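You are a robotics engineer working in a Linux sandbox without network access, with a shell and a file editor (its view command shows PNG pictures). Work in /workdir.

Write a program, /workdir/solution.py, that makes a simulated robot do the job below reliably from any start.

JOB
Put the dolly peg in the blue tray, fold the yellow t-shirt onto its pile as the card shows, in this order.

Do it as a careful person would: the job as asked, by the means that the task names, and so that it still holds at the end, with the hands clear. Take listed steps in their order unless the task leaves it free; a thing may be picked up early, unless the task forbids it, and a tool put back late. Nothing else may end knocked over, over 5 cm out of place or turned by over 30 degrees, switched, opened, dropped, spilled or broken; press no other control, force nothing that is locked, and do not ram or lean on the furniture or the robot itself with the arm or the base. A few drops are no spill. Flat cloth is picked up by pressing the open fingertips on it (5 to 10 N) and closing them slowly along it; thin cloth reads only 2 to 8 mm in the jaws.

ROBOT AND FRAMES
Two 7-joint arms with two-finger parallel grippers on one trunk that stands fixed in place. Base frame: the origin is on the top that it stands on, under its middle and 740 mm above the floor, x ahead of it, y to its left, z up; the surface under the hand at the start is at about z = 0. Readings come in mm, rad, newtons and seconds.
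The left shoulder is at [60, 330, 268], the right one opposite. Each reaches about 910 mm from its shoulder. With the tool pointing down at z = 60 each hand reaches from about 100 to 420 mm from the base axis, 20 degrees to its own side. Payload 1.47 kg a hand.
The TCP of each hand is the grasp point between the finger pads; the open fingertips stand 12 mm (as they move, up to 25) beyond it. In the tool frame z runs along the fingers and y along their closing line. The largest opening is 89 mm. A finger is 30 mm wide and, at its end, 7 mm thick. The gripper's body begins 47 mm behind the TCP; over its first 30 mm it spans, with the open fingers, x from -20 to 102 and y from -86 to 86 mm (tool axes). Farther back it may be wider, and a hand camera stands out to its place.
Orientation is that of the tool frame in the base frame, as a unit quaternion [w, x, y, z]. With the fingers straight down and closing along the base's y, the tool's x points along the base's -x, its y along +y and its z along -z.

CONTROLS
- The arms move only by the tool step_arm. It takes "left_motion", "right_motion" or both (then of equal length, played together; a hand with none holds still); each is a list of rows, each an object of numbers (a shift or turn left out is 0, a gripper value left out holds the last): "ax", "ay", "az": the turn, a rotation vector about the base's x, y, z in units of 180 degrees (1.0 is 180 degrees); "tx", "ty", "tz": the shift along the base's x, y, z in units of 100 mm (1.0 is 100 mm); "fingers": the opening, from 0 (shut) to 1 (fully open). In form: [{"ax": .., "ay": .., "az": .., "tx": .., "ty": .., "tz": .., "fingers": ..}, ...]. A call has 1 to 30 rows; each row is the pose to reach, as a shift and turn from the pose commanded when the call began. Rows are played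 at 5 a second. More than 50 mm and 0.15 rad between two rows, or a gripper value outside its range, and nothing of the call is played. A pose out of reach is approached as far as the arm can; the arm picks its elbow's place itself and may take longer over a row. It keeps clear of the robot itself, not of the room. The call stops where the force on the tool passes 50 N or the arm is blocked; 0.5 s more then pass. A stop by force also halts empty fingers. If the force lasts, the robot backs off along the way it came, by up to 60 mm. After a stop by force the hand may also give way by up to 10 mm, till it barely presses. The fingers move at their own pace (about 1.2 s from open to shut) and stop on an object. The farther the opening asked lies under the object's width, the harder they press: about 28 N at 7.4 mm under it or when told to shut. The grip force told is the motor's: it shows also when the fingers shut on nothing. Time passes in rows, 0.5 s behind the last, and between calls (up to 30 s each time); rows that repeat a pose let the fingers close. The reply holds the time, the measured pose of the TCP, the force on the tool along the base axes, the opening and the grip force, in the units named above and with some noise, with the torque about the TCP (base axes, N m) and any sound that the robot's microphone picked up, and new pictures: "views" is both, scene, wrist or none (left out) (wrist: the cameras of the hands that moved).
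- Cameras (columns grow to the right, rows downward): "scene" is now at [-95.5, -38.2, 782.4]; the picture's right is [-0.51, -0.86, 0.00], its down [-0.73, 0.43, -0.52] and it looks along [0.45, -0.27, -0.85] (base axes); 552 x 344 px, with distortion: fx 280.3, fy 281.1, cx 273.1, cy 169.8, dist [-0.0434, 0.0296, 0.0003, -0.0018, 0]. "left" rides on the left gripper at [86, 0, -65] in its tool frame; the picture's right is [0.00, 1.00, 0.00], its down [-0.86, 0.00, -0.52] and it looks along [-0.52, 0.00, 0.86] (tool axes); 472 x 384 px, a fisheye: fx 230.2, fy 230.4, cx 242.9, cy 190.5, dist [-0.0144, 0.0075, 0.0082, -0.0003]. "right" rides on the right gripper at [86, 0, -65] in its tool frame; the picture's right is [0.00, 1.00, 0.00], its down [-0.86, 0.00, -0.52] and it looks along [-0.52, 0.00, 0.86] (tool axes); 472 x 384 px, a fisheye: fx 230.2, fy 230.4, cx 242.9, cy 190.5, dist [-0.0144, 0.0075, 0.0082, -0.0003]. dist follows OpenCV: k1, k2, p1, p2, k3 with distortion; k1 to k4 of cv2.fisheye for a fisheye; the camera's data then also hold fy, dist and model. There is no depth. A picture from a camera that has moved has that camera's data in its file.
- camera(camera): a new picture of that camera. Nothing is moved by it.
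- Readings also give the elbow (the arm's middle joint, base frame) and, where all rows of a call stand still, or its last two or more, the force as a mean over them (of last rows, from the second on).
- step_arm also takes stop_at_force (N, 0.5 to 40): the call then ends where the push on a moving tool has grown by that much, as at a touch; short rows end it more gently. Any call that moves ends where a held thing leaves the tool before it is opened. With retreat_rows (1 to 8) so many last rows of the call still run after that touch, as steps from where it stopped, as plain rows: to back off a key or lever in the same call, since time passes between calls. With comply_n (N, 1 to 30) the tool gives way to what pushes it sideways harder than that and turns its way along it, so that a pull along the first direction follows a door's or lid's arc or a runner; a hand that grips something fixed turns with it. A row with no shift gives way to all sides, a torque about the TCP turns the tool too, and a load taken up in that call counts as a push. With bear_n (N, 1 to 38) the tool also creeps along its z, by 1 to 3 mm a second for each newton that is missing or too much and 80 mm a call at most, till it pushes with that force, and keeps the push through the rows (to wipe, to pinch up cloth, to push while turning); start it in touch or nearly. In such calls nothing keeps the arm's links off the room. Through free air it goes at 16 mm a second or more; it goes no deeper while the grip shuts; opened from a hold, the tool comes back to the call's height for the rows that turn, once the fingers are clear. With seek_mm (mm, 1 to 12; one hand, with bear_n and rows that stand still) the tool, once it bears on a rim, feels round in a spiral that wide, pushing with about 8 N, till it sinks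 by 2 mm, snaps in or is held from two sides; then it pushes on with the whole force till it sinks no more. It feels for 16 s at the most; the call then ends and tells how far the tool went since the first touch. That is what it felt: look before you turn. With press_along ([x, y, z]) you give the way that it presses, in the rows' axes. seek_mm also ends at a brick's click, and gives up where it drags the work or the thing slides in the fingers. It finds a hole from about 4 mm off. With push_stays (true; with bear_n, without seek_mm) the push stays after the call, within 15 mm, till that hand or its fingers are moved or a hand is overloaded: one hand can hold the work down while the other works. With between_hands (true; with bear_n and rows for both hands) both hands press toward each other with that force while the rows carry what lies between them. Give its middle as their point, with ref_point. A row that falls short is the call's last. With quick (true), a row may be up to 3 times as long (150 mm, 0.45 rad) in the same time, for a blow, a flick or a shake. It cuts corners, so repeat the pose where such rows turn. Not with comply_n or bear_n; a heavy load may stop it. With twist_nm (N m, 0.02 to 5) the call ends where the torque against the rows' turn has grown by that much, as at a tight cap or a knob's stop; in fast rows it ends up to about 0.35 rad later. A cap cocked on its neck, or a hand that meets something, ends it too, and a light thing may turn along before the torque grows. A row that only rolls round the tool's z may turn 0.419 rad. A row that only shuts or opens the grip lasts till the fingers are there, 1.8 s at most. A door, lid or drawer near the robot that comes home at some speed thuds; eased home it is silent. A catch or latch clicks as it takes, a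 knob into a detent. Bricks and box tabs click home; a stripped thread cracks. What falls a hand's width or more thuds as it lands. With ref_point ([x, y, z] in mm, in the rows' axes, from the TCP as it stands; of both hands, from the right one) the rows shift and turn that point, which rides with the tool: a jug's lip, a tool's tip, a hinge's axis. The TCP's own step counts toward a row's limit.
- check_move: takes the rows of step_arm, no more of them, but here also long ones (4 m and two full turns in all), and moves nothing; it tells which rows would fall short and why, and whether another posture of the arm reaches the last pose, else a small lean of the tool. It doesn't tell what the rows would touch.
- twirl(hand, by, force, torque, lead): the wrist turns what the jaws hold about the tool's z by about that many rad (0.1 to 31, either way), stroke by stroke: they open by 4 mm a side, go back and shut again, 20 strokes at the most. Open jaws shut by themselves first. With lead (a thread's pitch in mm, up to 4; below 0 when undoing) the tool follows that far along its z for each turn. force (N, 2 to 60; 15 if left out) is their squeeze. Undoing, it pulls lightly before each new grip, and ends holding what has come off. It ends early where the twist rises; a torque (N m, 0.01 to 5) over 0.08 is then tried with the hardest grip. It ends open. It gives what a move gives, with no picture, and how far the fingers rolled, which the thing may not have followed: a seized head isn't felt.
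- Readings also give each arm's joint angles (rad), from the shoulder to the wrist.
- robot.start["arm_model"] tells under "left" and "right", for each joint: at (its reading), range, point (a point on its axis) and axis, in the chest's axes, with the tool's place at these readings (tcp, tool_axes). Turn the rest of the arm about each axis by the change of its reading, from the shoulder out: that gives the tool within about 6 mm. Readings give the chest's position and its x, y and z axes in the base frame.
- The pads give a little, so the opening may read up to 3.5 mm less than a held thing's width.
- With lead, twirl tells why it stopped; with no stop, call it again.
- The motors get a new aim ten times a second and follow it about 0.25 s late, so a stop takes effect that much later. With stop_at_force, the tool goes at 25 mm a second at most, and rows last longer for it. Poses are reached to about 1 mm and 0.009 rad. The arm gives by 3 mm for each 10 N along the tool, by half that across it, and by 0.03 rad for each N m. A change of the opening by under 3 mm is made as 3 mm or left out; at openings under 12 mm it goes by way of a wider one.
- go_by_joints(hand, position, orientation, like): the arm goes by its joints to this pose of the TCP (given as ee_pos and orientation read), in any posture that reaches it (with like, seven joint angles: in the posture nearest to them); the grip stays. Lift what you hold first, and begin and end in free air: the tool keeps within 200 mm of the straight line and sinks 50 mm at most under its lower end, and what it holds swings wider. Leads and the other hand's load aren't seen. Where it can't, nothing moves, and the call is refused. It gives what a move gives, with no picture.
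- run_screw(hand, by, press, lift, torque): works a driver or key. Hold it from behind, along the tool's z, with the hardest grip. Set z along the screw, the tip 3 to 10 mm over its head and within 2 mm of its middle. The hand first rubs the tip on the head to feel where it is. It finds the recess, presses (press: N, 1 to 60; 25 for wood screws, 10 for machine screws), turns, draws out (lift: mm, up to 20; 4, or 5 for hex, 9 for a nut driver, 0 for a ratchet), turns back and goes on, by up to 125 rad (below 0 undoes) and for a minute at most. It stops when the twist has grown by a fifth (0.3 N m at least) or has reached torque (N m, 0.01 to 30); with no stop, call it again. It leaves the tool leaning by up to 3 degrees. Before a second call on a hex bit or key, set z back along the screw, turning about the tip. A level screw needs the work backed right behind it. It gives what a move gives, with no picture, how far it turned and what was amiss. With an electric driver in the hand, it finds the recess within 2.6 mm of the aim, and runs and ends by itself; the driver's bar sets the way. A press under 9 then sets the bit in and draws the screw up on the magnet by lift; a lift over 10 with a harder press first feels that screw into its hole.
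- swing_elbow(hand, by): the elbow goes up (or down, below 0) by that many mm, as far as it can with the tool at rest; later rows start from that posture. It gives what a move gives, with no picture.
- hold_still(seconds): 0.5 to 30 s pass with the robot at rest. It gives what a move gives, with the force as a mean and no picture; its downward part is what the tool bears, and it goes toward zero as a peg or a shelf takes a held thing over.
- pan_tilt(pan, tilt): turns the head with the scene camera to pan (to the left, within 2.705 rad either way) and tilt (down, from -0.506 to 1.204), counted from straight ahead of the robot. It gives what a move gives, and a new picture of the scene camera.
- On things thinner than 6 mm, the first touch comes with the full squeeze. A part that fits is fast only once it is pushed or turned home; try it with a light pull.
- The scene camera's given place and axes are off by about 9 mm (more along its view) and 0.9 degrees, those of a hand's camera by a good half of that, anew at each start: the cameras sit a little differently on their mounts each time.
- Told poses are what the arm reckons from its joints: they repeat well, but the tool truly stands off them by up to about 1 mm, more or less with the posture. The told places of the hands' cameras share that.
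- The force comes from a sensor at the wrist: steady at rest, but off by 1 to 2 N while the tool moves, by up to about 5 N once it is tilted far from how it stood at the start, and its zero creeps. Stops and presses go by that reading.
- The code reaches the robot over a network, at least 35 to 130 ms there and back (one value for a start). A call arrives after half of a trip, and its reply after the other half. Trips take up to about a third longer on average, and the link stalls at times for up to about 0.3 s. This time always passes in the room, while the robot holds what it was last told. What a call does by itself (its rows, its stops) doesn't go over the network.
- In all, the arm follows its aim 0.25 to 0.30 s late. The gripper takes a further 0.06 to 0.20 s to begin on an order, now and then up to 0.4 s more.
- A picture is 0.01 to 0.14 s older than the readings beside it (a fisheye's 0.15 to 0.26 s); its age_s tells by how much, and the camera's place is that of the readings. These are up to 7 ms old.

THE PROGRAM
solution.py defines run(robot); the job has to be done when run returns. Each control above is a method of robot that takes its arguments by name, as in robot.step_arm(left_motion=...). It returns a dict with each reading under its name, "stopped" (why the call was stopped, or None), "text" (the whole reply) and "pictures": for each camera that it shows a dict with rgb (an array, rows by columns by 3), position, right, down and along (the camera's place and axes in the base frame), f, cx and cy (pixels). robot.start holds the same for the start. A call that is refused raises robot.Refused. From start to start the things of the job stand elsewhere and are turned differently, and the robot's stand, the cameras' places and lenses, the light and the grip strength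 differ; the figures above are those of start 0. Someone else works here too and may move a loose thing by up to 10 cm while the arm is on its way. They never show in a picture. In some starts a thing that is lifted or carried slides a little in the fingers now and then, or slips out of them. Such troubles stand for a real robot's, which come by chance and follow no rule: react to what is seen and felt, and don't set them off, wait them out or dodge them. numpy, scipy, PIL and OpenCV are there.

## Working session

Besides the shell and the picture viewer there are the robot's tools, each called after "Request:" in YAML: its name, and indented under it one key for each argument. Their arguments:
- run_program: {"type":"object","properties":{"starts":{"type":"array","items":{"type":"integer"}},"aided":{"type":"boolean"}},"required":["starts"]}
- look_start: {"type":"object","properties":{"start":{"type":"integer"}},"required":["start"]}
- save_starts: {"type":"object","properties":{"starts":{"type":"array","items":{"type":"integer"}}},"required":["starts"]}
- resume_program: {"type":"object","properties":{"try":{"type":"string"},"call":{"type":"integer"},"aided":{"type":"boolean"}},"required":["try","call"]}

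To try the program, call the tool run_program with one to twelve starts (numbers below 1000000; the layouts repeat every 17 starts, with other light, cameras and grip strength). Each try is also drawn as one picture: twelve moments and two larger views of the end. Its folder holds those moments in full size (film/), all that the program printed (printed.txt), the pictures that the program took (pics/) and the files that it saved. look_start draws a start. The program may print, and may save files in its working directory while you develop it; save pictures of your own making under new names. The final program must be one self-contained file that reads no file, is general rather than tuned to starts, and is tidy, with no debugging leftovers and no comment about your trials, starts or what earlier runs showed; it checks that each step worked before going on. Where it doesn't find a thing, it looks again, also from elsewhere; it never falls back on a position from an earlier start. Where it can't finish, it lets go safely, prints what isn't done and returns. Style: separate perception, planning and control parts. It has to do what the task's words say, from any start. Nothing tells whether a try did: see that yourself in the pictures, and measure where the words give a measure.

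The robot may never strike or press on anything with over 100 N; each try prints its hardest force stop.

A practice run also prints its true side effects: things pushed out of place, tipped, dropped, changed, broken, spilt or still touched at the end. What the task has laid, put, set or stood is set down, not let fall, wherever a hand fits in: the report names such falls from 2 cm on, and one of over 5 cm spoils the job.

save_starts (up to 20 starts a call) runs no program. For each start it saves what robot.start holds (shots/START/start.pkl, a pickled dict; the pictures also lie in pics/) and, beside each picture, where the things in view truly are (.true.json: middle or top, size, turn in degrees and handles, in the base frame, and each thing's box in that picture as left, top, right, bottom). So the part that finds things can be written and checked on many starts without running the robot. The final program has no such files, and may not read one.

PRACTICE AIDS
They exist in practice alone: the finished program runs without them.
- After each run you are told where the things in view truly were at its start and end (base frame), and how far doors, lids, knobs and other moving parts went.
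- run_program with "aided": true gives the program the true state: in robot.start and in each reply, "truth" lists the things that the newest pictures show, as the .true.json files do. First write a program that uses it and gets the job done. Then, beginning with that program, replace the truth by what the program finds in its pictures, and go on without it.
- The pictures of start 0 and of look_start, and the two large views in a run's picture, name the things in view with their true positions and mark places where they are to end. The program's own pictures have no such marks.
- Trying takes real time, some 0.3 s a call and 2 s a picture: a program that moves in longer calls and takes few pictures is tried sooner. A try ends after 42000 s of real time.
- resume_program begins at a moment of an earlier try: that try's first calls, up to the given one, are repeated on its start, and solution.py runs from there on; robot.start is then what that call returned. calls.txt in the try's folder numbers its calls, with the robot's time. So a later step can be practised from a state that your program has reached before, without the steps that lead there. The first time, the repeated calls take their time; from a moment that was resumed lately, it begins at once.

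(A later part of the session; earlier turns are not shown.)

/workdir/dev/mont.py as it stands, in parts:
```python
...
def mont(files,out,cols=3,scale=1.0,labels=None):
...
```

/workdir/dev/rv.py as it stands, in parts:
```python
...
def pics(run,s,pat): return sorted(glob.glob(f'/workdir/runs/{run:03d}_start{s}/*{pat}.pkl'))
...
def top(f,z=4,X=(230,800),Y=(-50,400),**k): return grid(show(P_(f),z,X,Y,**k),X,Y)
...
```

```bash
cd /workdir; cat dev/mj.py dev/mock.py dev/pv.py dev/rv.py dev/viz.py dev/prim.py; ls runs; cat runs/010_start7/log.txt | cut -c1-220 | head -220
```

```text
"""whole job on the kinematic mock, with stubbed perception"""
import sys,json,pickle,mock,numpy as np
from viz import truth
PILES={1:(925,106,256),4:(922,201,271),5:(931,156,287),10:(965,109,236),14:(963,144,260),16:(966,174,268)}
def trial(n,var={},stub=None):
    G=mock.source('a_head.py','b_percept.py','c_plan.py','d_control.py','e_job.py')
    for k,x in var.items(): setattr(G['P'],k,x)
    Box,Frame,heading,tb=G['Box'],G['Frame'],G['heading'],G['to_bench']
    def box(c,a,L,W,top): return Box(Frame(np.array([c[0],c[1],0.])-L/2*heading(a),a),L,W,top)
    tr={t['name']:t for t in truth(n)[::-1]}
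    p=[t for t in truth(n) if 'folded' in t['name'] and t['centre'][2]>20]
    pl=(*tb(p[0]['centre'])[:2],p[0]['yaw']+135) if p else PILES[n]
    pile=box(pl,pl[2],218,179,42); tray=box(tb(tr['blue tray']['centre']),tr['blue tray']['yaw']+135,150,100,30)
    peg=[box(tb(tr['dolly peg']['centre']),tr['dolly peg']['yaw']+45,100,16,16)]
    cx=450 if n in(0,7,8,12,13) else 500
    m=mock.Mock(G,n); m.camera=lambda camera: dict(m.read(),pictures={camera:None})
    G.update(Picture=lambda *a:None,TopView=lambda *a:None,spread_outline=lambda v:None,centre_of=lambda o:np.array([cx,85.,0]),fit_mount=lambda p:np.zeros(6),
      find_tray=lambda p:tray,find_peg=lambda p,z=8:peg[0] if z!=12 else box(tray.middle,tray.frame.angle,100,16,20),find_printed=lambda *a:(pile,pile.middle),height_of=lambda *a:42,
      find_shirt=lambda p,h:G['Shirt'](Frame(np.array([cx,315.,0]),-90),447,332,423),
      find_half_folded=lambda p,e,pl:G['HalfFolded'](Frame(e.frame.point(0,-90),e.frame.angle),e.frame.point(0,166),e.frame.point(346,253)),
      find_folded=lambda p,e,pl:e)
    J=G['Job']; J.holds_peg=lambda s:True
    if stub: stub(G,m)
    for nm in('calibrate','stow_peg','find_pile','turn_over','fold_side','fold_hem','stack'):
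        def wrap(f,nm=nm):
            def g(s,*a):
                old=m.tag;m.tag=nm;r=f(s,*a);m.tag=old;return r
            return g
        setattr(J,nm,wrap(getattr(J,nm)))
    G['run'](m); return m
if __name__=='__main__':
    ms=[(n,trial(n)) for n in map(int,sys.argv[1:])]
    for tag in ms[0][1].stats:
        print('%-10s'%tag,' '.join('%s=%.0f(%d)'%(k,*min((m.stats[tag][k],n) for n,m in ms if tag in m.stats)) for k in ms[0][1].stats[tag]))
"""kinematic stand-in for the robot"""
import numpy as np, math, pickle
from scipy.spatial.transform import Rotation
def seg_dist(a,b,c,d):
    t=np.linspace(0,1,12)[:,None];P=a+(b-a)*t;Q=c+(d-c)*t
    return np.linalg.norm(P[:,None]-Q[None],axis=2).min()
class Mock:
    class Refused(Exception): pass
    def __init__(s,G,n,verbose=True):
        s.G=G;s.start=pickle.load(open(f'/workdir/shots/{n}/start.pkl','rb'));s.v=verbose
        s.A={h:G['Arm'](s.start,h) for h in('left','right')}
        s.q={h:np.array(s.start[h+'_joint angles']) for h in s.A};s.t=0;s.w={h:88.8 for h in s.A};s.tag='';s.stats={};s.trace=[]
    def read(s):
        B=s.G['BENCH'];r=dict(stopped=None,text='',time=s.t,pictures={})
        for h,A in s.A.items():
            p,R,P,_=A.forward(s.q[h]);x=(B*R).as_quat()
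            r[h+'_ee_pos']=B.apply(p);r[h+'_orientation']=[x[3],*x[:3]];r[h+'_joint angles']=s.q[h].copy();r[h+'_width']=s.w[h];r[h+'_force']=[0,0,0];r[h+'_elbow']=B.apply(P[3])
        return r
    def ik(s,h,p,R,q):
        A=s.A[h];q=q.copy()
        for k in range(12):
            p0,R0,P,Ax=A.forward(q);e=np.r_[(p-p0)/300,(R*R0.inv()).as_rotvec()]
            if np.abs(e).max()<3e-4:break
            J=np.vstack([np.cross(Ax,p0-P).T/300,Ax.T]);dq=J.T@np.linalg.solve(J@J.T+1e-4*np.eye(6),e)
            q=np.clip(q+dq/max(1,np.abs(dq).max()/.2),*A.limits.T)
        return q,np.abs(e).max()*300
    def body(s,h):
        p,R,P,Ax=s.A[h].forward(s.q[h]);x,y,z=R.as_matrix().T
        w5=P[4]+Ax[4]*((P[5]-P[4])@Ax[4])
        el=P[3]-Ax[3]*((P[3]-s.A[h].shoulder)@Ax[3])
        return dict(fore=(el,w5,50),wrist=(w5,p-247*z,50),hand=(p-247*z,p-70*z,45),cam=(p+80*x-65*z,p+80*x-90*z,28),jaw=(p-55*z+45*y,p-55*z-45*y,20),up=(s.A[h].shoulder,el,55))
    def note(s,err):
        b={h:s.body(h) for h in s.A};o={}
        o['gap']=min(seg_dist(u[0],u[1],v[0],v[1])-u[2]-v[2] for u in b['left'].values() for v in b['right'].values())
        o['elbY']=b['right']['fore'][0][1]
        o['col']=min(seg_dist(b[h][k][0],b[h][k][1],s.A[g].shoulder*[1,1,0],s.A[g].shoulder)-b[h][k][2]-65 for h in b for g in b for k in('hand','cam','jaw'))
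        card=1e3
        for k,(a,c,r) in b['right'].items():
            for t in np.linspace(0,1,6):
                p=a+(c-a)*t;zc=np.clip(p[2],0,265);Xc=max(p[0],480);foot=np.interp(Xc,[480,646,716,1100],[-140,-100,-87,-114])
                card=min(card,np.linalg.norm([p[0]-Xc,max(0,p[1]-(foot-96*zc/265))*.94,p[2]-zc])-r)
        o['card']=card
        for h in s.A:
            m=np.minimum(s.q[h]-s.A[h].limits[:,0],s.A[h].limits[:,1]-s.q[h]);o[h[0]+'lim']=100*m.min()
            o[h[0]+'lean']=-math.degrees(math.acos(min(1,-s.A[h].forward(s.q[h])[1].apply([0,0,1.])[2])))
        o['err']=-err
        d=s.stats.setdefault(s.tag,{})
        for k,v in o.items(): d[k]=min(d.get(k,1e9),v)
        d['t']=s.t
        s.trace.append((s.tag,s.t,{h:(s.A[h].forward(s.q[h])[0].round(),s.q[h].round(2)) for h in s.A},o))
    def step_arm(s,**a):
        B=s.G['BENCH'];hs=[h for h in s.A if h+'_motion' in a];f={h:s.A[h].forward(s.q[h])[:2] for h in hs};last={h:(np.zeros(3),Rotation.identity()) for h in hs}
        for i in range(len(a[hs[0]+'_motion'])):
            err=0
            for h in hs:
                r=a[h+'_motion'][i];d=B.inv().apply([r['tx'],r['ty'],r['tz']])*100;R=Rotation.from_rotvec(B.inv().apply([r['ax'],r['ay'],r['az']])*math.pi)
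                assert np.linalg.norm(d-last[h][0])<=50 and (R*last[h][1].inv()).magnitude()<=.15
                last[h]=(d,R);s.q[h],e=s.ik(h,f[h][0]+d,R*f[h][1],s.q[h]);err=max(err,e)
                if 'fingers' in r: assert 0<=r['fingers']<=1; s.w[h]=max(4,r['fingers']*89)
            s.t+=.2;s.note(err)
        s.t+=.6;return s.read()
    def go_by_joints(s,hand,position,orientation,like):
        B=s.G['BENCH'];R=B.inv()*Rotation.from_quat([*orientation[1:],orientation[0]])
        q,e=s.ik(hand,B.inv().apply(position),R,np.array(like));q0=s.q[hand]
        for t in np.linspace(0,1,8)[1:]: s.q[hand]=q0+(q-q0)*t;s.note(e)
        s.t+=2.5;return s.read()
    def hold_still(s,seconds): s.t+=seconds;return s.read()
    def camera(s,camera): return s.read()
    def report(s):
        for k,d in s.stats.items(): print('%-10s'%k,' '.join('%s=%.0f'%x for x in d.items()))
    def dump(s,tag,every=3,hands=('right',)):
        for t in [t for t in s.trace if t[0]==tag][::every]:
            print('%.1f'%t[1],*[(' '.join('%4.0f'%v for v in t[2][h][0])+' |'+' '.join('%5.2f'%v for v in t[2][h][1])) for h in hands],'gap %.0f elb %.0f card %.0f err %.0f'%(t[3]['gap'],t[3]['elbY'],t[3]['card'],t[3]['err']))
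def source(*files):
    G={'__name__':'sol'}
    import sys,types
    m=types.ModuleType('sol');sys.modules['sol']=m
    for f in files: exec(compile(open('/workdir/src/'+f).read(),f,'exec'),m.__dict__)
    return m.__dict__
from viz import *
import mock
G=mock.source('a_head.py','b_percept.py'); globals().update({k:v for k,v in G.items() if not k.startswith('__')})
Z=np.zeros(6)
def B(b): return b if isinstance(b,str) else '%s a%.1f L%.0f W%.0f'%(b.middle[:2].round(),b.frame.angle%360,b.length,b.width)
def tryit(f):
    try: return f()
    except Trouble as e: return str(e)
def show(pic,z,X=(-50,1200),Y=(-250,450),masks=None,polys=(),pts=()):
    grid=np.stack(np.meshgrid(*map(np.arange,MAP_SIZE)),-1)+MAP_ORIGIN
    im=pic.colours(grid,z).clip(0,255).astype('u1')[:,:,::-1].copy()
    for m,c in masks or []:
        cv2.drawContours(im,cv2.findContours(m.astype('u1'),cv2.RETR_LIST,cv2.CHAIN_APPROX_NONE)[0],-1,c,1)
    for p in polys: cv2.polylines(im,[np.rint(np.asarray(p)[:,:2]-MAP_ORIGIN).astype('i4')],True,(255,0,255),1)
    for p in pts: cv2.circle(im,tuple(int(v) for v in np.rint(np.asarray(p)[:2]-MAP_ORIGIN)),4,(0,0,255),1)
    return im[Y[0]+250:Y[1]+250,X[0]+50:X[1]+50][::-1].copy()
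from pv import *
def pics(run,s,pat): return sorted(glob.glob(f'/workdir/runs/{run:03d}_start{s}/*{pat}.pkl'))
def P_(f):
    c=load(f); return Picture(c,c['mount'] if c['mount'] is not None else Z)
def grid(im,X,Y,step=50):
    o=im.copy()
    for x in range(-500,1500,step): cv2.line(o,(x-X[0],0),(x-X[0],o.shape[0]),(255,255,255),1)
    for y in range(-500,1500,step): cv2.line(o,(0,Y[1]-1-y),(o.shape[1],Y[1]-1-y),(255,255,255),1)
    return cv2.addWeighted(im,.88,o,.12,0)
def top(f,z=4,X=(230,800),Y=(-50,400),**k): return grid(show(P_(f),z,X,Y,**k),X,Y)
def raw(f): return load(f)['rgb'][:,:,::-1].copy()
def inframe(f,frame,z,A=(-40,270),C=(-140,140),res=.5,boxes=()):
    """view in a frame: columns = along, rows = -across"""
    a,c=np.meshgrid(np.arange(*A,res),np.arange(C[1],C[0],-res))
    pts=frame.origin[:2]+a[...,None]*frame.along[:2]+c[...,None]*frame.across[:2]
    im=P_(f).colours(pts,z).clip(0,255).astype('u1')[:,:,::-1].copy()
    for b,col in boxes:
        l=frame.local(b.corners); cv2.polylines(im,[np.rint(np.c_[(l[:,0]-A[0])/res,(C[1]-l[:,1])/res]).astype('i4')],True,col,1)
    return im
import glob,json,os,sys
exec(open('/workdir/dev/base.py').read()); exec(open('/workdir/dev/kin.py').read()); exec(open('/workdir/dev/cam.py').read())
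from mont import mont
np.set_printoptions(precision=2,suppress=True,linewidth=200)
S=math.sqrt(.5)
def xy(u,v): return np.array([(u+v)*S,(u-v)*S])
def uv(p): p=np.asarray(p); return np.array([(p[...,0]+p[...,1])*S,(p[...,0]-p[...,1])*S]).T
def load(f):
    if f.endswith('.pkl'): return pickle.load(open(f,'rb'))
    c=json.load(open(f[:-4]+'.json')); c['rgb']=cv2.imread(f)[:,:,::-1].copy(); return c
def ortho(cam,z=3,U=(-400,420),V=(50,1150),res=1.0,grid=True):
    # image: columns = v, rows = -u
    vs=np.arange(V[0],V[1],res); us=np.arange(U[1],U[0],-res)
    vv,uu=np.meshgrid(vs,us)
    P=np.stack([(uu+vv)*S,(uu-vv)*S,np.full_like(uu,z)],-1)
    px,ok=project(cam,P)
    im=cv2.remap(cam['rgb'][:,:,::-1].copy(),px[...,0].astype('f4'),px[...,1].astype('f4'),cv2.INTER_CUBIC); im[~ok]=0
    if grid:
        o=im.copy()
        for v in range(-500,1500,50):
            x=int(round((v-V[0])/res)); cv2.line(o,(x,0),(x,o.shape[0]),(255,255,255) if v%100==0 else (160,160,160),1)
        for u in range(-500,1500,50):
            y=int(round((U[1]-u)/res)); cv2.line(o,(0,y),(o.shape[1],y),(255,255,255) if u%100==0 else (160,160,160),1)
        im=cv2.addWeighted(im,.75,o,.25,0)
        for v in range(-500,1500,100): cv2.putText(im,str(v),(int((v-V[0])/res)+2,im.shape[0]-4),0,.4,(255,255,255),1)
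        for u in range(-500,1500,100): cv2.putText(im,str(u),(2,int((U[1]-u)/res)-2),0,.4,(255,255,255),1)
    return im
def truth(s):
    out=[]
    for c in ('scene','right','left'):
        t=json.load(open(f'/workdir/shots/{s%17}/pics/000_{c}.true.json'))
        out+=[v for v in t.values() if isinstance(v,list)][0]
    return out
def U(deg):
    return np.array([math.cos(math.radians(deg)), math.sin(math.radians(deg)), 0])
UP = np.array([0, 0, 1.])
def tip(h, g, yaw, tilt=0, toward=0, fingers=None, lim=632):
    """pose with the fingertips' lowest point at table point g"""
    g = np.array(g, float); d = g - SH[h]; a = math.atan2(d[1], d[0]) - math.pi / 4
    r0 = D(yaw, tilt, toward)
    for t in range(0, 70):
        r = Rot.from_rotvec(math.radians(t) * np.array([math.sin(a), -math.cos(a), 0])) * r0
        z = toT(r.apply([0, 0, 1.])); x = toT(r.apply([1., 0, 0])); y = toT(r.apply([0, 1., 0]))
        p = g - 24 * z + UP * (15 * abs(x[2]) + 7 * abs(y[2]))
        w = p - 247 * z - SH[h]
        n = w - z * (w @ z); n /= np.linalg.norm(n)
        if np.linalg.norm(w - 76 * n) < lim: break
    return T(*p), r, fingers
def pinch(c, poses, w0, f=7):
    """poses: hand -> pose at the cloth; w0: hand -> opening mm"""
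    c.go(**{h: [(p[0] + UP * 45, p[1], w0[h] / 89), (p[0] + UP * 5,)] for h, p in poses.items()}, step=45, turn=.14)
    rows = {}
    for h in poses:
        g = [w0[h] / 89] * 5 + list(np.linspace(w0[h] / 89, 0, 7)[1:]) + [0] * 3
        rows[h] = [(c.pos[h] + np.array([0.3, 0.3, 0]) * (i % 2) * (i > 4), c.rot[h], x) for i, x in enumerate(g)]
    c.play(rows, bear_n=f, press_along=[0, 0, -1])
    st(c, 'pinched', poses)
def release(c, away, w=30):
    rows = {}
    for h, v in away.items():
        v = T(*v)
        rows[h] = [(c.pos[h] + v * k + UP * z, c.rot[h], w / 89) for k, z in ((.02, .3), (.05, .6), (.1, 1), (.4, 3), (.8, 10), (1, 30), (1, 60))]
    c.play(rows)
def survey(c, name, at, yaw=270, z=320, left=None):
    c.go(right=tip('right', (at[0], at[1], z), yaw, fingers=1), **({'left': left} if left else {}), step=48, turn=.145)
    c.robot.hold_still(seconds=0.5)
    r = c.robot.camera(camera='right')
    pickle.dump(dict(r['pictures']['right'], truth=r.get('truth')), open(name + '.pkl', 'wb'))
    st(c, name, [])
    return shirt(r)
def thing(r, name):
    return [t for t in r['truth'] if t['name'] == name]
def do_peg(c, R):
    c.go(left=lean('left', (250, 380, 280), 90), right=lean('right', (600, 100, 290), 90), step=48, turn=.145)
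    jump(c, R, 'right', *lean('right', (720, 150, 250), 160))
    r = c.robot.camera(camera='right')
    peg = thing(r, 'dolly peg')[0]; pile = max(thing(r, 'folded yellow t-shirt'), key=lambda t: t['centre'][2])
    tray = thing(c.robot.start, 'blue tray')[0]
    p = toT(peg['centre']); yaw = (peg['yaw'] + 45 - 60) % 180 + 60
    c.go(right=[tip('right', p + UP * 60, yaw, fingers=.55), tip('right', (p[0], p[1], 3), yaw)], step=45)
    c.play(hold(c, ['right'], 1, 0))
    t = toT(tray['centre']); ty = (tray['yaw'] + 45 + 90 - 130) % 180 + 130
    c.go(right=[tip('right', p + UP * 70, yaw), tip('right', (t[0], t[1], 70), ty), tip('right', (t[0], t[1], 9), ty)], step=45)
    st(c, 'peg', ['right'])
    c.play(hold(c, ['right'], 1, .4))
    c.go(right=[tip('right', (t[0], t[1], 100), ty), tip('right', (520, 100, 150), 200)], step=45)
    return t, toT(pile['centre']), pile['yaw'] + 45 + 90
002_start1
003_start0
004_start0
005_start0
006_start0
006_start2
007_start0
007_start12
007_start2
007_start3
007_start4
007_start7
007_start8
007_start9
008_start0
008_start1
008_start12
008_start13
008_start2
008_start3
008_start4
008_start5
008_start6
008_start7
008_start8
008_start9
009_start0
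009_start1
009_start10
009_start11
009_start13
009_start14
009_start16
009_start2
009_start4
009_start5
009_start6
009_start9
010_start0
010_start1
010_start12
010_start13
010_start2
010_start3
010_start4
010_start5
010_start6
010_start7
010_start8
010_start9
variant 7 {'pull': 0, 'slant': 15}
== calibrate
  jump #1 t=2.9 real=8 l [200 480 250] F[0 0 0] w88.8 q7=-0.47 eY285 | r [641  18 239] F[0 0 0] w88.8 q7=2.69 eY-138
  jump #2 t=7.2 real=20 l [200 480 250] F[0 0 0] w88.8 q7=-0.48 eY285 | r [475 164 320] F[0 0 0] w88.8 q7=-0.52 eY-207
    pic 01_calibrate #4
  jump #5 t=9.5 real=29 l [200 480 250] F[0 0 0] w88.8 q7=-0.48 eY285 | r [454 147 330] F[0 0 0] w88.8 q7=-0.49 eY-227
< truncated lines 292-297 >
...0.2 -0.3  0.6]
== stow_peg
  jump #14 t=21.9 real=70 l [200 480 250] F[0 0 0] w88.8 q7=-0.48 eY285 | r [475 164 320] F[0 0 0] w88.8 q7=-0.51 eY-207
    pic 05_stow_peg #16
    find_tray -> Box(F(172,153 a108.4) mid [148. 223.] L148 W113 top30)
  jump #17 t=24.1 real=78 l [200 480 250] F[0 0 0] w88.8 q7=-0.48 eY285 | r [475 164 320] F[0 0 0] w88.8 q7=-0.51 eY-207
    pic 06_stow_peg #19
    find_peg -> Box(F(667,200 a53.1) mid [697. 241.] L100 W23 top16)
  jump #20 t=27.0 real=86 l [200 480 250] F[0 0 0] w88.8 q7=-0.48 eY285 | r [698 240 123] F[0 0 0] w88.8 q7=-0.13 eY-54
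    pic 07_stow_peg #22
    find_peg -> Box(F(672,197 a53.2) mid [702. 237.] L99 W17 top16)
  step #23 t=30.5 real=98 l [200 480 250] F[0 0 0] w88.8 q7=-0.48 eY285 | r [702 237   3] F[0 0 0] w48.7 q7=-0.14 eY-29
  step #24 t=32.1 real=103 l [200 480 250] F[0 0 0] w88.8 q7=-0.48 eY285 | r [702 237   2] F[0 0 0] w15.7 q7=-0.14 eY-29
  step #25 t=33.3 real=109 l [200 480 250] F[0 0 0] w88.8 q7=-0.48 eY285 | r [701 237  46] F[0 0 0] w15.7 q7=-0.14 eY-39
  step #26 t=37.9 real=128 l [200 480 250] F[0 0 0] w88.8 q7=-0.48 eY285 | r [156 205 110] F[0 0 0] w15.7 q7=-0.07 eY-158
    pic 08_stow_peg #28
    find_tray -> Box(F(172,156 a108.9) mid [147. 228.] L153 W102 top30)
  step #29 t=42.0 real=147 l [200 480 250] F[0 0 0] w88.8 q7=-0.48 eY285 | r [146 227   9] F[0 0 0] w15.7 q7=0.16 eY-61
  step #30 t=43.3 real=151 l [200 480 250] F[0 0 0] w88.8 q7=-0.48 eY285 | r [146 227  10] F[0 0 0] w39.5 q7=0.15 eY-62
  step #31 t=44.3 real=154 l [200 480 250] F[0 0 0] w88.8 q7=-0.48 eY285 | r [147 228  89] F[1 0 0] w39.5 q7=0.01 eY-120
  jump #32 t=45.8 real=158 l [200 480 250] F[0 0 0] w88.8 q7=-0.48 eY285 | r [149 228 171] F[0 0 0] w39.5 q7=0.29 eY-159
  step #33 t=47.4 real=162 l [200 480 250] F[0 0 0] w88.8 q7=-0.48 eY285 | r [149 228 170] F[0 0 0] w88.5 q7=0.29 eY-160
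    pic 09_stow_peg #35
    find_tray -> Box(F(170,157 a108.5) mid [146. 229.] L151 W101 top30)
    find_peg -> Box(F(165,179 a110.1) mid [147. 226.] L100 W18 top20)
  jump #36 t=51.8 real=176 l [200 480 250] F[0 0 0] w88.8 q7=-0.48 eY285 | r [674 151 280] F[0 0 0] w88.5 q7=-0.87 eY-127
    pic 10_stow_peg #38
    find_printed -> Box(F(845,262 a-62.4) mid [897. 163.] L223 W180 top35) [860.3 218.1   0. ]
  jump #39 t=55.2 real=186 l [200 480 250] F[0 0 0] w88.8 q7=-0.48 eY285 | r [792 254 277] F[0 0 0] w88.5 q7=0.30 eY-93
    pic 11_stow_peg #41
  jump #42 t=57.6 real=194 l [200 480 250] F[0 0 0] w88.8 q7=-0.48 eY284 | r [857 141 278] F[0 0 1] w88.5 q7=-0.02 eY-124
    pic 12_stow_peg #44
    find_printed -> Box(F(854,256 a-62.2) mid [906. 157.] L225 W177 top35) [866.2 213.4   0. ]
    find_printed -> Box(F(856,247 a-62.2) mid [907. 151.] L216 W177 top35) [864.1 211.3   0. ]
    height_of -> 32.9450366694948
    find_printed -> Box(F(856,248 a-62.3) mid [907. 151.] L221 W181 top27) [863.5 212.2   0. ]
== turn_over
  jump #45 t=61.7 real=207 l [200 480 250] F[0 0 0] w88.8 q7=-0.48 eY285 | r [476 164 320] F[0 0 0] w88.5 q7=-0.51 eY-207
    pic 13_turn_over #47
      truth [[617, 315, 2], [284, 316, 2], [198, -31, 3], [703, -31, 3], [450, -119, 2]] top 8.0
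    find_shirt -> F(447,314 a-88.9) {'length': 445, 'width': 330, 'shoulder': 420}
    plan_workspace -> F(300,176 a-15.0)
  jump #48 t=64.7 real=217 l [200 479 250] F[0 0 0] w88.8 q7=-0.48 eY285 | r [559 -86 117] F[0 0 0] w88.5 q7=-1.08 eY-204
  jump #49 t=67.6 real=224 l [556 305 117] F[0 0 0] w88.8 q7=-0.01 eY289 | r [559 -86 118] F[0 0 0] w88.5 q7=-1.08 eY-204
  step #50 t=70.2 real=262 l [557 304  11] F[0 0 0] w33.9 q7=-0.01 eY289 | r [558 -85  11] F[0 0 0] w30.0 q7=-0.94 eY-180
    pic 14_turn_over_scene #51
      truth [[617, 315, 2], [284, 316, 2], [198, -31, 3], [703, -31, 3], [450, -119, 2]] top 7.0
  bear #52 t=77.9 real=813 l [559 301   5] F[-2 -1  7] w3.6 q7=-0.01 eY288 | r [560 -84   5] F[0 0 7] w5.3 q7=-0.93 eY-176
  step #53 t=79.1 real=894 l [539 306  35] F[-1  0  0] w3.1 q7=-0.01 eY289 | r [547 -81  38] F[1 1 0] w4.8 q7=-1.19 eY-196
    pic 15_turn_over_scene #54
      truth [[576, 324, 14], [285, 313, 2], [213, -36, 2], [665, -25, 2], [470, -113, 2]] top 46.0
  step #55 t=83.7 real=1115 l [392 473 335] F[ 1 -1  0] w3.1 q7=0.90 eY334 | r [759 361 340] F[0 1 0] w3.1 q7=-1.95 eY-34
    pic 16_turn_over_scene #56
      truth [[388, 513, 308], [355, 454, 103], [688, 378, -8], [713, 394, 207], [787, 363, 238]] top 349.0
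  step #57 t=88.2 real=1312 l [294 106  14] F[0 0 0] w3.1 q7=1.64 eY218 | r [661 -10  15] F[0 1 1] w3.1 q7=-2.55 eY-154
    pic 17_turn_over_scene #58
      truth [[292, 153, 6], [307, 305, 2], [663, 334, 1], [643, 128, 6], [706, 71, 2]] top 27.0
  step #59 t=91.6 real=1388 l [293 105  94] F[0 0 0] w30.5 q7=1.64 eY232 | r [659 -16  94] F[0 0 1] w30.5 q7=-2.57 eY-173
    pic 18_turn_over_scene #60
      truth [[298, 156, 6], [308, 305, 2], [663, 334, 1], [641, 128, 6], [705, 71, 2]] top 24.0
  jump #61 t=95.0 real=1399 l [200 480 250] F[0 0 0] w30.5 q7=-0.48 eY283 | r [659 -16  95] F[0 0 0] w30.5 q7=-2.57 eY-173
== fold_side Box(F(300,176 a-15.0) mid [515. 118.] L445 W183 top6)
  jump #62 t=98.4 real=1409 l [200 480 250] F[0 0 0] w30.5 q7=-0.48 eY284 | r [546 236 291] F[0 0 0] w30.5 q7=-0.30 eY-126
  step #63 t=100.0 real=1413 l [200 480 250] F[0 0 0] w30.5 q7=-0.48 eY284 | r [547 236 290] F[0 0 0] w88.8 q7=-0.30 eY-126
    pic 19_fold_side #65
      truth [[298, 156, 6], [308, 305, 2], [663, 334, 1], [641, 128, 6], [705, 71, 2]] top 24.0
    find_half_folded -> Half(F(264,73 a-14.1) corner [-12. 231.] tip [309. 356.])
  jump #66 t=103.8 real=1425 l [200 480 250] F[0 0 0] w30.5 q7=-0.48 eY284 | r [645 338 111] F[1 0 0] w88.8 q7=1.20 eY-4
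  jump #67 t=105.2 real=1430 l [322 291 110] F[0 0 0] w30.5 q7=-0.27 eY280 | r [645 337 111] F[0 0 0] w88.8 q7=1.20 eY-4
  step #68 t=107.3 real=1464 l [323 293   7] F[0 0 0] w22.4 q7=-0.27 eY283 | r [644 338   6] F[0 0 1] w25.5 q7=1.20 eY17
    pic 20_fold_side_scene #69
      truth [[299, 156, 6], [308, 305, 2], [664, 337, 1], [641, 131, 6], [704, 75, 2]] top 24.0
  bear #70 t=114.8 real=1691 l [325 291   3] F[-1  0  8] w2.5 q7=-0.27 eY284 | r [645 338   3] F[-1 -1  7] w2.5 q7=1.20 eY18
  step #71 t=116.4 real=1730 l [317 279  24] F[0 0 0] w2.5 q7=-0.09 eY267 | r [626 271 101] F[0 0 1] w2.0 q7=1.12 eY-56
    pic 21_fold_side_scene #72
      truth [[300, 163, 6], [300, 283, 27], [646, 271, 99], [642, 143, 6], [706, 88, 2]] top 104.0
  step #73 t=119.1 real=1793 l [304 219  19] F[0 0 0] w2.5 q7=0.39 eY225 | r [567  25  24] F[0 0 1] w2.0 q7=0.45 eY-170
    pic 22_fold_side_scene #74
      truth [[299, 162, 6], [286, 223, 22], [586, 25, 23], [642, 143, 6], [706, 88, 2]] top 31.0
  step #75 t=121.6 real=1831 l [299 199 100] F[0 0 0] w15.7 q7=0.33 eY236 | r [560   3 106] F[0 0 0] w16.0 q7=0.70 eY-215
    pic 23_fold_side_scene #76
      truth [[300, 163, 6], [285, 216, 10], [579, 22, 28], [642, 143, 6], [706, 88, 2]] top 28.0
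  jump #77 t=123.6 real=1838 l [200 480 251] F[0 0 0] w15.7 q7=-0.48 eY283 | r [560   3 106] F[0 0 0] w16.0 q7=0.70 eY-214
== fold_hem Box(F(289,171 a-14.1) mid [505. 117.] L445 W183 top6)
  jump #78 t=125.6 real=1843 l [200 480 251] F[0 0 0] w15.7 q7=-0.48 eY283 | r [513 149 250] F[0 0 0] w16.0 q7=-0.35 eY-201
  step #79 t=127.4 real=1847 l [201 480 251] F[0 0 0] w15.7 q7=-0.48 eY283 | r [513 149 250] F[0 0 0] w88.8 q7=-0.35 eY-201
    pic 24_fold_hem #81
      truth [[300, 163, 6], [285, 216, 10], [579, 22, 28], [642, 143, 6], [706, 88, 2]] top 28.0
    find_folded -> Box(F(289,165 a-13.0) mid [502. 116.] L437 W172 top6)
  jump #82 t=133.0 real=1862 l [201 480 251] F[0 0 0] w15.7 q7=-0.48 eY283 | r [282  96 115] F[0 0 1] w88.8 q7=2.67 eY-219
  jump #83 t=135.6 real=1867 l [313 230 115] F[0 0 0] w15.7 q7=1.16 eY283 | r [283  97 115] F[0 0 0] w88.8 q7=2.67 eY-219
  step #84 t=137.4 real=1892 l [313 231  10] F[0 0 0] w29.7 q7=1.06 eY281 | r [282  96   7] F[0 0 1] w30.0 q7=2.68 eY-175
    pic 25_fold_hem_scene #85
      truth [[296, 161, 6], [286, 216, 13], [576, 22, 29], [640, 142, 6], [704, 86, 2]] top 29.0
    pic 26_fold_hem_left #86
      truth [[296, 161, 6], [286, 216, 13], [576, 22, 29], [640, 142, 6], [704, 86, 2]] top 29.0
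    pic 27_fold_hem_right #87
      truth [[296, 161, 6], [286, 216, 13], [576, 22, 29], [640, 142, 6], [704, 86, 2]] top 29.0
  bear #88 t=145.1 real=2112 l [316 231   7] F[0 0 7] w6.4 q7=1.06 eY281 | r [282  98   5] F[ 1 -1  7] w4.8 q7=2.70 eY-172
  step #89 t=145.9 real=2140 l [313 230  39] F[0 0 0] w5.9 q7=1.09 eY280 | r [284  93  39] F[1 0 1] w4.5 q7=2.66 eY-199
    pic 28_fold_hem_scene #90
      truth [[288, 155, 40], [298, 214, 40], [564, 23, 28], [628, 143, 6], [692, 87, 2]] top 56.0
    pic 29_fold_hem_left #91
      truth [[288, 155, 40], [298, 214, 40], [564, 23, 28], [628, 143, 6], [692, 87, 2]] top 56.0
    pic 30_fold_hem_right #92
      truth [[288, 156, 40], [298, 214, 40], [564, 23, 28], [628, 143, 6], [692, 87, 2]] top 56.0
  step #93 t=147.6 real=2193 l [241 247 105] F[0 0 0] w5.9 q7=1.08 eY280 | r [210 113 103] F[1 0 0] w4.5 q7=2.63 eY-221
    pic 31_fold_hem_scene #94
      truth [[215, 173, 106], [226, 232, 104], [466, 47, 28], [528, 168, 6], [594, 113, 2]] top 120.0
    pic 32_fold_hem_left #95
      truth [[215, 173, 105], [226, 232, 104], [466, 47, 28], [528, 168, 6], [594, 113, 2]] top 120.0
    pic 33_fold_hem_right #96
      truth [[215, 173, 105], [226, 232, 104], [466, 47, 28], [528, 168, 6], [594, 113, 2]] top 120.0
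  step #97 t=151.7 real=2314 l [565 171  35] F[0 0 0] w5.9 q7=1.23 eY266 | r [534  38  30] F[0 0 1] w4.5 q7=2.61 eY-166
    pic 34_fold_hem_scene #98
      truth [[563, 91, 27], [550, 157, 35], [481, 45, 20], [535, 166, 5], [600, 113, 2]] top 50.0
    pic 35_fold_hem_left #99
      truth [[563, 91, 27], [550, 157, 35], [481, 45, 20], [535, 166, 5], [600, 113, 2]] top 50.0
    pic 36_fold_hem_right #100
      truth [[563, 91, 27], [550, 157, 35], [481, 45, 20], [535, 166, 5], [600, 113, 2]] top 50.0
  step #101 t=155.1 real=2408 l [580 169 115] F[0 0 0] w17.9 q7=1.23 eY267 | r [548  33 109] F[0 0 0] w17.6 q7=2.56 eY-200
    pic 37_fold_hem_scene #102
      truth [[570, 88, 7], [616, 138, 10], [479, 45, 22], [535, 166, 5], [600, 113, 2]] top 36.0
    pic 38_fold_hem_left #103
      truth [[570, 88, 7], [616, 138, 10], [479, 45, 22], [535, 166, 5], [600, 113, 2]] top 36.0
    pic 39_fold_hem_right #104
      truth [[570, 88, 7], [616, 138, 10], [479, 45, 22], [535, 166, 5], [600, 113, 2]] top 36.0
  jump #105 t=158.1 real=2421 l [200 480 251] F[0 0 0] w17.9 q7=-0.48 eY284 | r [548  34 109] F[0 0 0] w17.6 q7=2.56 eY-199
== stack Box(F(365,148 a-13.0) mid [477. 122.] L231 W172 top10)
  jump #106 t=162.1 real=2432 l [200 480 250] F[0 0 0] w17.9 q7=-0.48 eY283 | r [478 126 170] F[0 0 0] w17.6 q7=-0.33 eY-217
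  step #107 t=163.9 real=2436 l [200 480 250] F[0 0 0] w17.9 q7=-0.48 eY283 | r [478 126 170] F[0 0 0] w88.5 q7=-0.33 eY-216
    pic 40_stack #109
      truth [[570, 88, 7], [616, 138, 10], [479, 45, 22], [535, 166, 5], [600, 113, 2]] top 36.0
    find_folded -> Box(F(387,128 a-10.9) mid [496. 107.] L223 W189 top10)
  jump #110 t=166.9 real=2447 l [200 480 250] F[0 0 0] w17.9 q7=-0.48 eY283 | r [676 149 279] F[0 0 0] w88.5 q7=-0.87 eY-127
    pic 41_stack #112
      truth [[570, 88, 7], [616, 138, 10], [479, 45, 22], [535, 166, 5], [600, 113, 2]] top 36.0
    find_printed -> Box(F(845,262 a-62.4) mid [897. 163.] L223 W180 top35) [860.6 217.7   0. ]
  jump #113 t=170.4 real=2457 l [200 480 250] F[0 0 0] w17.9 q7=-0.48 eY283 | r [793 253 277] F[0 0 1] w88.5 q7=0.29 eY-93
    pic 42_stack #115
      truth [[570, 88, 7], [616, 138, 10], [479, 45, 22], [535, 166, 5], [600, 113, 2]] top 36.0
  jump #116 t=172.7 real=2465 l [200 479 250] F[0 0 0] w17.9 q7=-0.48 eY283 | r [858 141 277] F[0 0 0] w88.5 q7=-0.02 eY-125
    pic 43_stack #118
      truth [[570, 88, 7], [616, 138, 10], [479, 45, 22], [535, 166, 5], [600, 113, 2]] top 36.0
    find_printed -> Box(F(854,257 a-62.3) mid [906. 157.] L225 W177 top35) [866.  213.5   0. ]
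    find_printed -> Box(F(856,246 a-62.0) mid [906. 150.] L216 W177 top35) [864.  210.8   0. ]
    height_of -> 31.42572953267676
    find_printed -> Box(F(855,248 a-62.2) mid [907. 150.] L222 W182 top25) [863.3 212.    0. ]
  jump #119 t=178.1 real=2482 l [200 480 250] F[0 0 0] w17.9 q7=-0.48 eY284 | r [401 126 117] F[0 0 0] w88.5 q7=-2.77 eY-215
  step #120 t=179.4 real=2496 l [200 480 250] F[0 0 0] w17.9 q7=-0.48 eY284 | r [401 125  12] F[0 0 1] w40.0 q7=-2.61 eY-134
    pic 44_stack_scene #121
      truth [[571, 87, 7], [615, 137, 10], [479, 45, 22], [535, 167, 5], [600, 113, 2]] top 36.0
    pic 45_stack_right #122
      truth [[570, 88, 7], [615, 137, 10], [479, 45, 22], [535, 167, 5], [600, 113, 2]] top 36.0
  bear #123 t=183.1 real=2624 l [200 480 250] F[0 0 0] w17.9 q7=-0.48 eY284 | r [402 127   9] F[ 1 -1  8] w7.3 q7=-2.60 eY-130
  step #124 t=184.2 real=2667 l [200 480 250] F[0 0 0] w17.9 q7=-0.48 eY284 | r [401 125  45] F[1 0 0] w5.9 q7=-2.71 eY-139
    pic 46_stack_scene #125
      truth [[550, 79, 7], [599, 128, 9], [456, 46, 25], [522, 163, 5], [583, 105, 2]] top 69.0
    pic 47_stack_right #126
      truth [[550, 79, 7], [599, 128, 8], [456, 46, 25], [522, 163, 5], [583, 105, 2]] top 69.0
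  step #127 t=190.9 real=2921 l [200 480 250] F[0 0 0] w17.9 q7=-0.48 eY284 | r [885  61 257] F[0 0 0] w4.8 q7=-0.96 eY-88
  step #128 t=192.7 real=2972 l [200 480 250] F[0 0 0] w17.9 q7=-0.48 eY284 | r [979  12 259] F[0 0 0] w4.8 q7=-0.42 eY-88
    pic 48_stack_scene #129
      truth [[1010, 32, 84], [930, 45, 55], [1034, 47, 167], [937, 11, 119], [962, 44, 62]] top 283.0
    pic 49_stack_right #130
      truth [[1012, 30, 84], [932, 45, 55], [1034, 46, 166], [938, 10, 119], [964, 43, 62]] top 283.0
  step #131 t=195.7 real=3073 l [200 480 250] F[0 0 0] w17.9 q7=-0.48 eY284 | r [867 227  54] F[-1 -3  5] w4.8 q7=-0.15 eY21
    pic 50_stack_scene #132
      truth [[958, 95, 49], [896, 32, 52], [959, 168, 65], [856, 87, 61], [918, 48, 43]] top 92.0
    pic 51_stack_right #133
      truth [[958, 95, 49], [896, 32, 52], [959, 168, 65], [856, 87, 61], [918, 48, 43]] top 92.0
  step #134 t=198.4 real=3177 l [200 480 250] F[0 0 0] w17.9 q7=-0.48 eY284 | r [857 243 129] F[0 0 0] w29.7 q7=-0.09 eY10
    pic 52_stack_scene #135
      truth [[960, 100, 47], [895, 34, 52], [959, 174, 65], [855, 88, 57], [917, 52, 43]] top 84.0
    pic 53_stack_right #136
      truth [[960, 100, 47], [895, 34, 52], [959, 174, 65], [855, 88, 57], [917, 52, 43]] top 84.0
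  jump #137 t=200.1 real=3185 l [200 479 251] F[0 0 0] w17.9 q7=-0.48 eY284 | r [867 128 277] F[1 0 0] w29.7 q7=-0.01 eY-128
  step #138 t=201.7 real=3190 l [200 480 251] F[0 0 0] w17.9 q7=-0.48 eY284 | r [867 129 277] F[0 0 1] w88.8 q7=-0.01 eY-127
    pic 54_stack #140
      truth [[960, 100, 47], [895, 34, 52], [959, 174, 65], [855, 88, 57], [917, 52, 43]] top 84.0
    find_printed -> Box(F(843,252 a-62.0) mid [898. 149.] L233 W190 top39) [849.2 199.6   0. ]
```

```bash
cd /workdir/dev; ls ../runs/010_start7 | head -80; cat > t.py <<'E'
from rv import *
r=10;s=7
ims=[top(pics(r,s,'19_fold_side')[0]),top(pics(r,s,'24_fold_hem')[0]),top(pics(r,s,'40_stack')[0]),top(pics(r,s,'54_stack')[0],z=45,X=(620,1190),Y=(-80,370))]
mont(ims,2,'m1.png') if False else cv2.imwrite('m1.png',np.vstack([np.hstack(ims[:2]),np.hstack(ims[2:])]))
E
python3 t.py; cat mont.py
```

```text
01_calibrate.pkl
02_calibrate.pkl
03_calibrate.pkl
04_calibrate.pkl
05_stow_peg.pkl
06_stow_peg.pkl
07_stow_peg.pkl
08_stow_peg.pkl
09_stow_peg.pkl
10_stow_peg.pkl
11_stow_peg.pkl
12_stow_peg.pkl
13_turn_over.pkl
14_turn_over_scene.pkl
15_turn_over_scene.pkl
16_turn_over_scene.pkl
17_turn_over_scene.pkl
18_turn_over_scene.pkl
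19_fold_side.pkl
20_fold_side_scene.pkl
21_fold_side_scene.pkl
22_fold_side_scene.pkl
23_fold_side_scene.pkl
24_fold_hem.pkl
25_fold_hem_scene.pkl
26_fold_hem_left.pkl
27_fold_hem_right.pkl
28_fold_hem_scene.pkl
29_fold_hem_left.pkl
30_fold_hem_right.pkl
31_fold_hem_scene.pkl
32_fold_hem_left.pkl
33_fold_hem_right.pkl
34_fold_hem_scene.pkl
35_fold_hem_left.pkl
36_fold_hem_right.pkl
37_fold_hem_scene.pkl
38_fold_hem_left.pkl
39_fold_hem_right.pkl
40_stack.pkl
41_stack.pkl
42_stack.pkl
43_stack.pkl
44_stack_scene.pkl
45_stack_right.pkl
46_stack_scene.pkl
47_stack_right.pkl
48_stack_scene.pkl
49_stack_right.pkl
50_stack_scene.pkl
51_stack_right.pkl
52_stack_scene.pkl
53_stack_right.pkl
54_stack.pkl
calls.txt
film
film.png
log.txt
pics
printed.txt
solution.py
import sys,cv2,numpy as np
def mont(files,out,cols=3,scale=1.0,labels=None):
    ims=[cv2.imread(f) if isinstance(f,str) else f for f in files]
    ims=[cv2.resize(i,None,fx=scale,fy=scale,interpolation=cv2.INTER_CUBIC if scale>1 else cv2.INTER_AREA) for i in ims]
    h=max(i.shape[0] for i in ims);w=max(i.shape[1] for i in ims)
    rows=(len(ims)+cols-1)//cols
    M=np.zeros((rows*h,cols*w,3),np.uint8)
    for k,i in enumerate(ims):
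        r,c=divmod(k,cols);M[r*h:r*h+i.shape[0],c*w:c*w+i.shape[1]]=i
        l=labels[k] if labels else (files[k].split('/')[-1] if isinstance(files[k],str) else str(k))
        cv2.putText(M,str(l),(c*w+4,r*h+14),0,0.5,(255,255,255),1)
    cv2.imwrite(out,M)
if __name__=='__main__':
    mont(sys.argv[4:],sys.argv[1],int(sys.argv[2]),float(sys.argv[3]))
```

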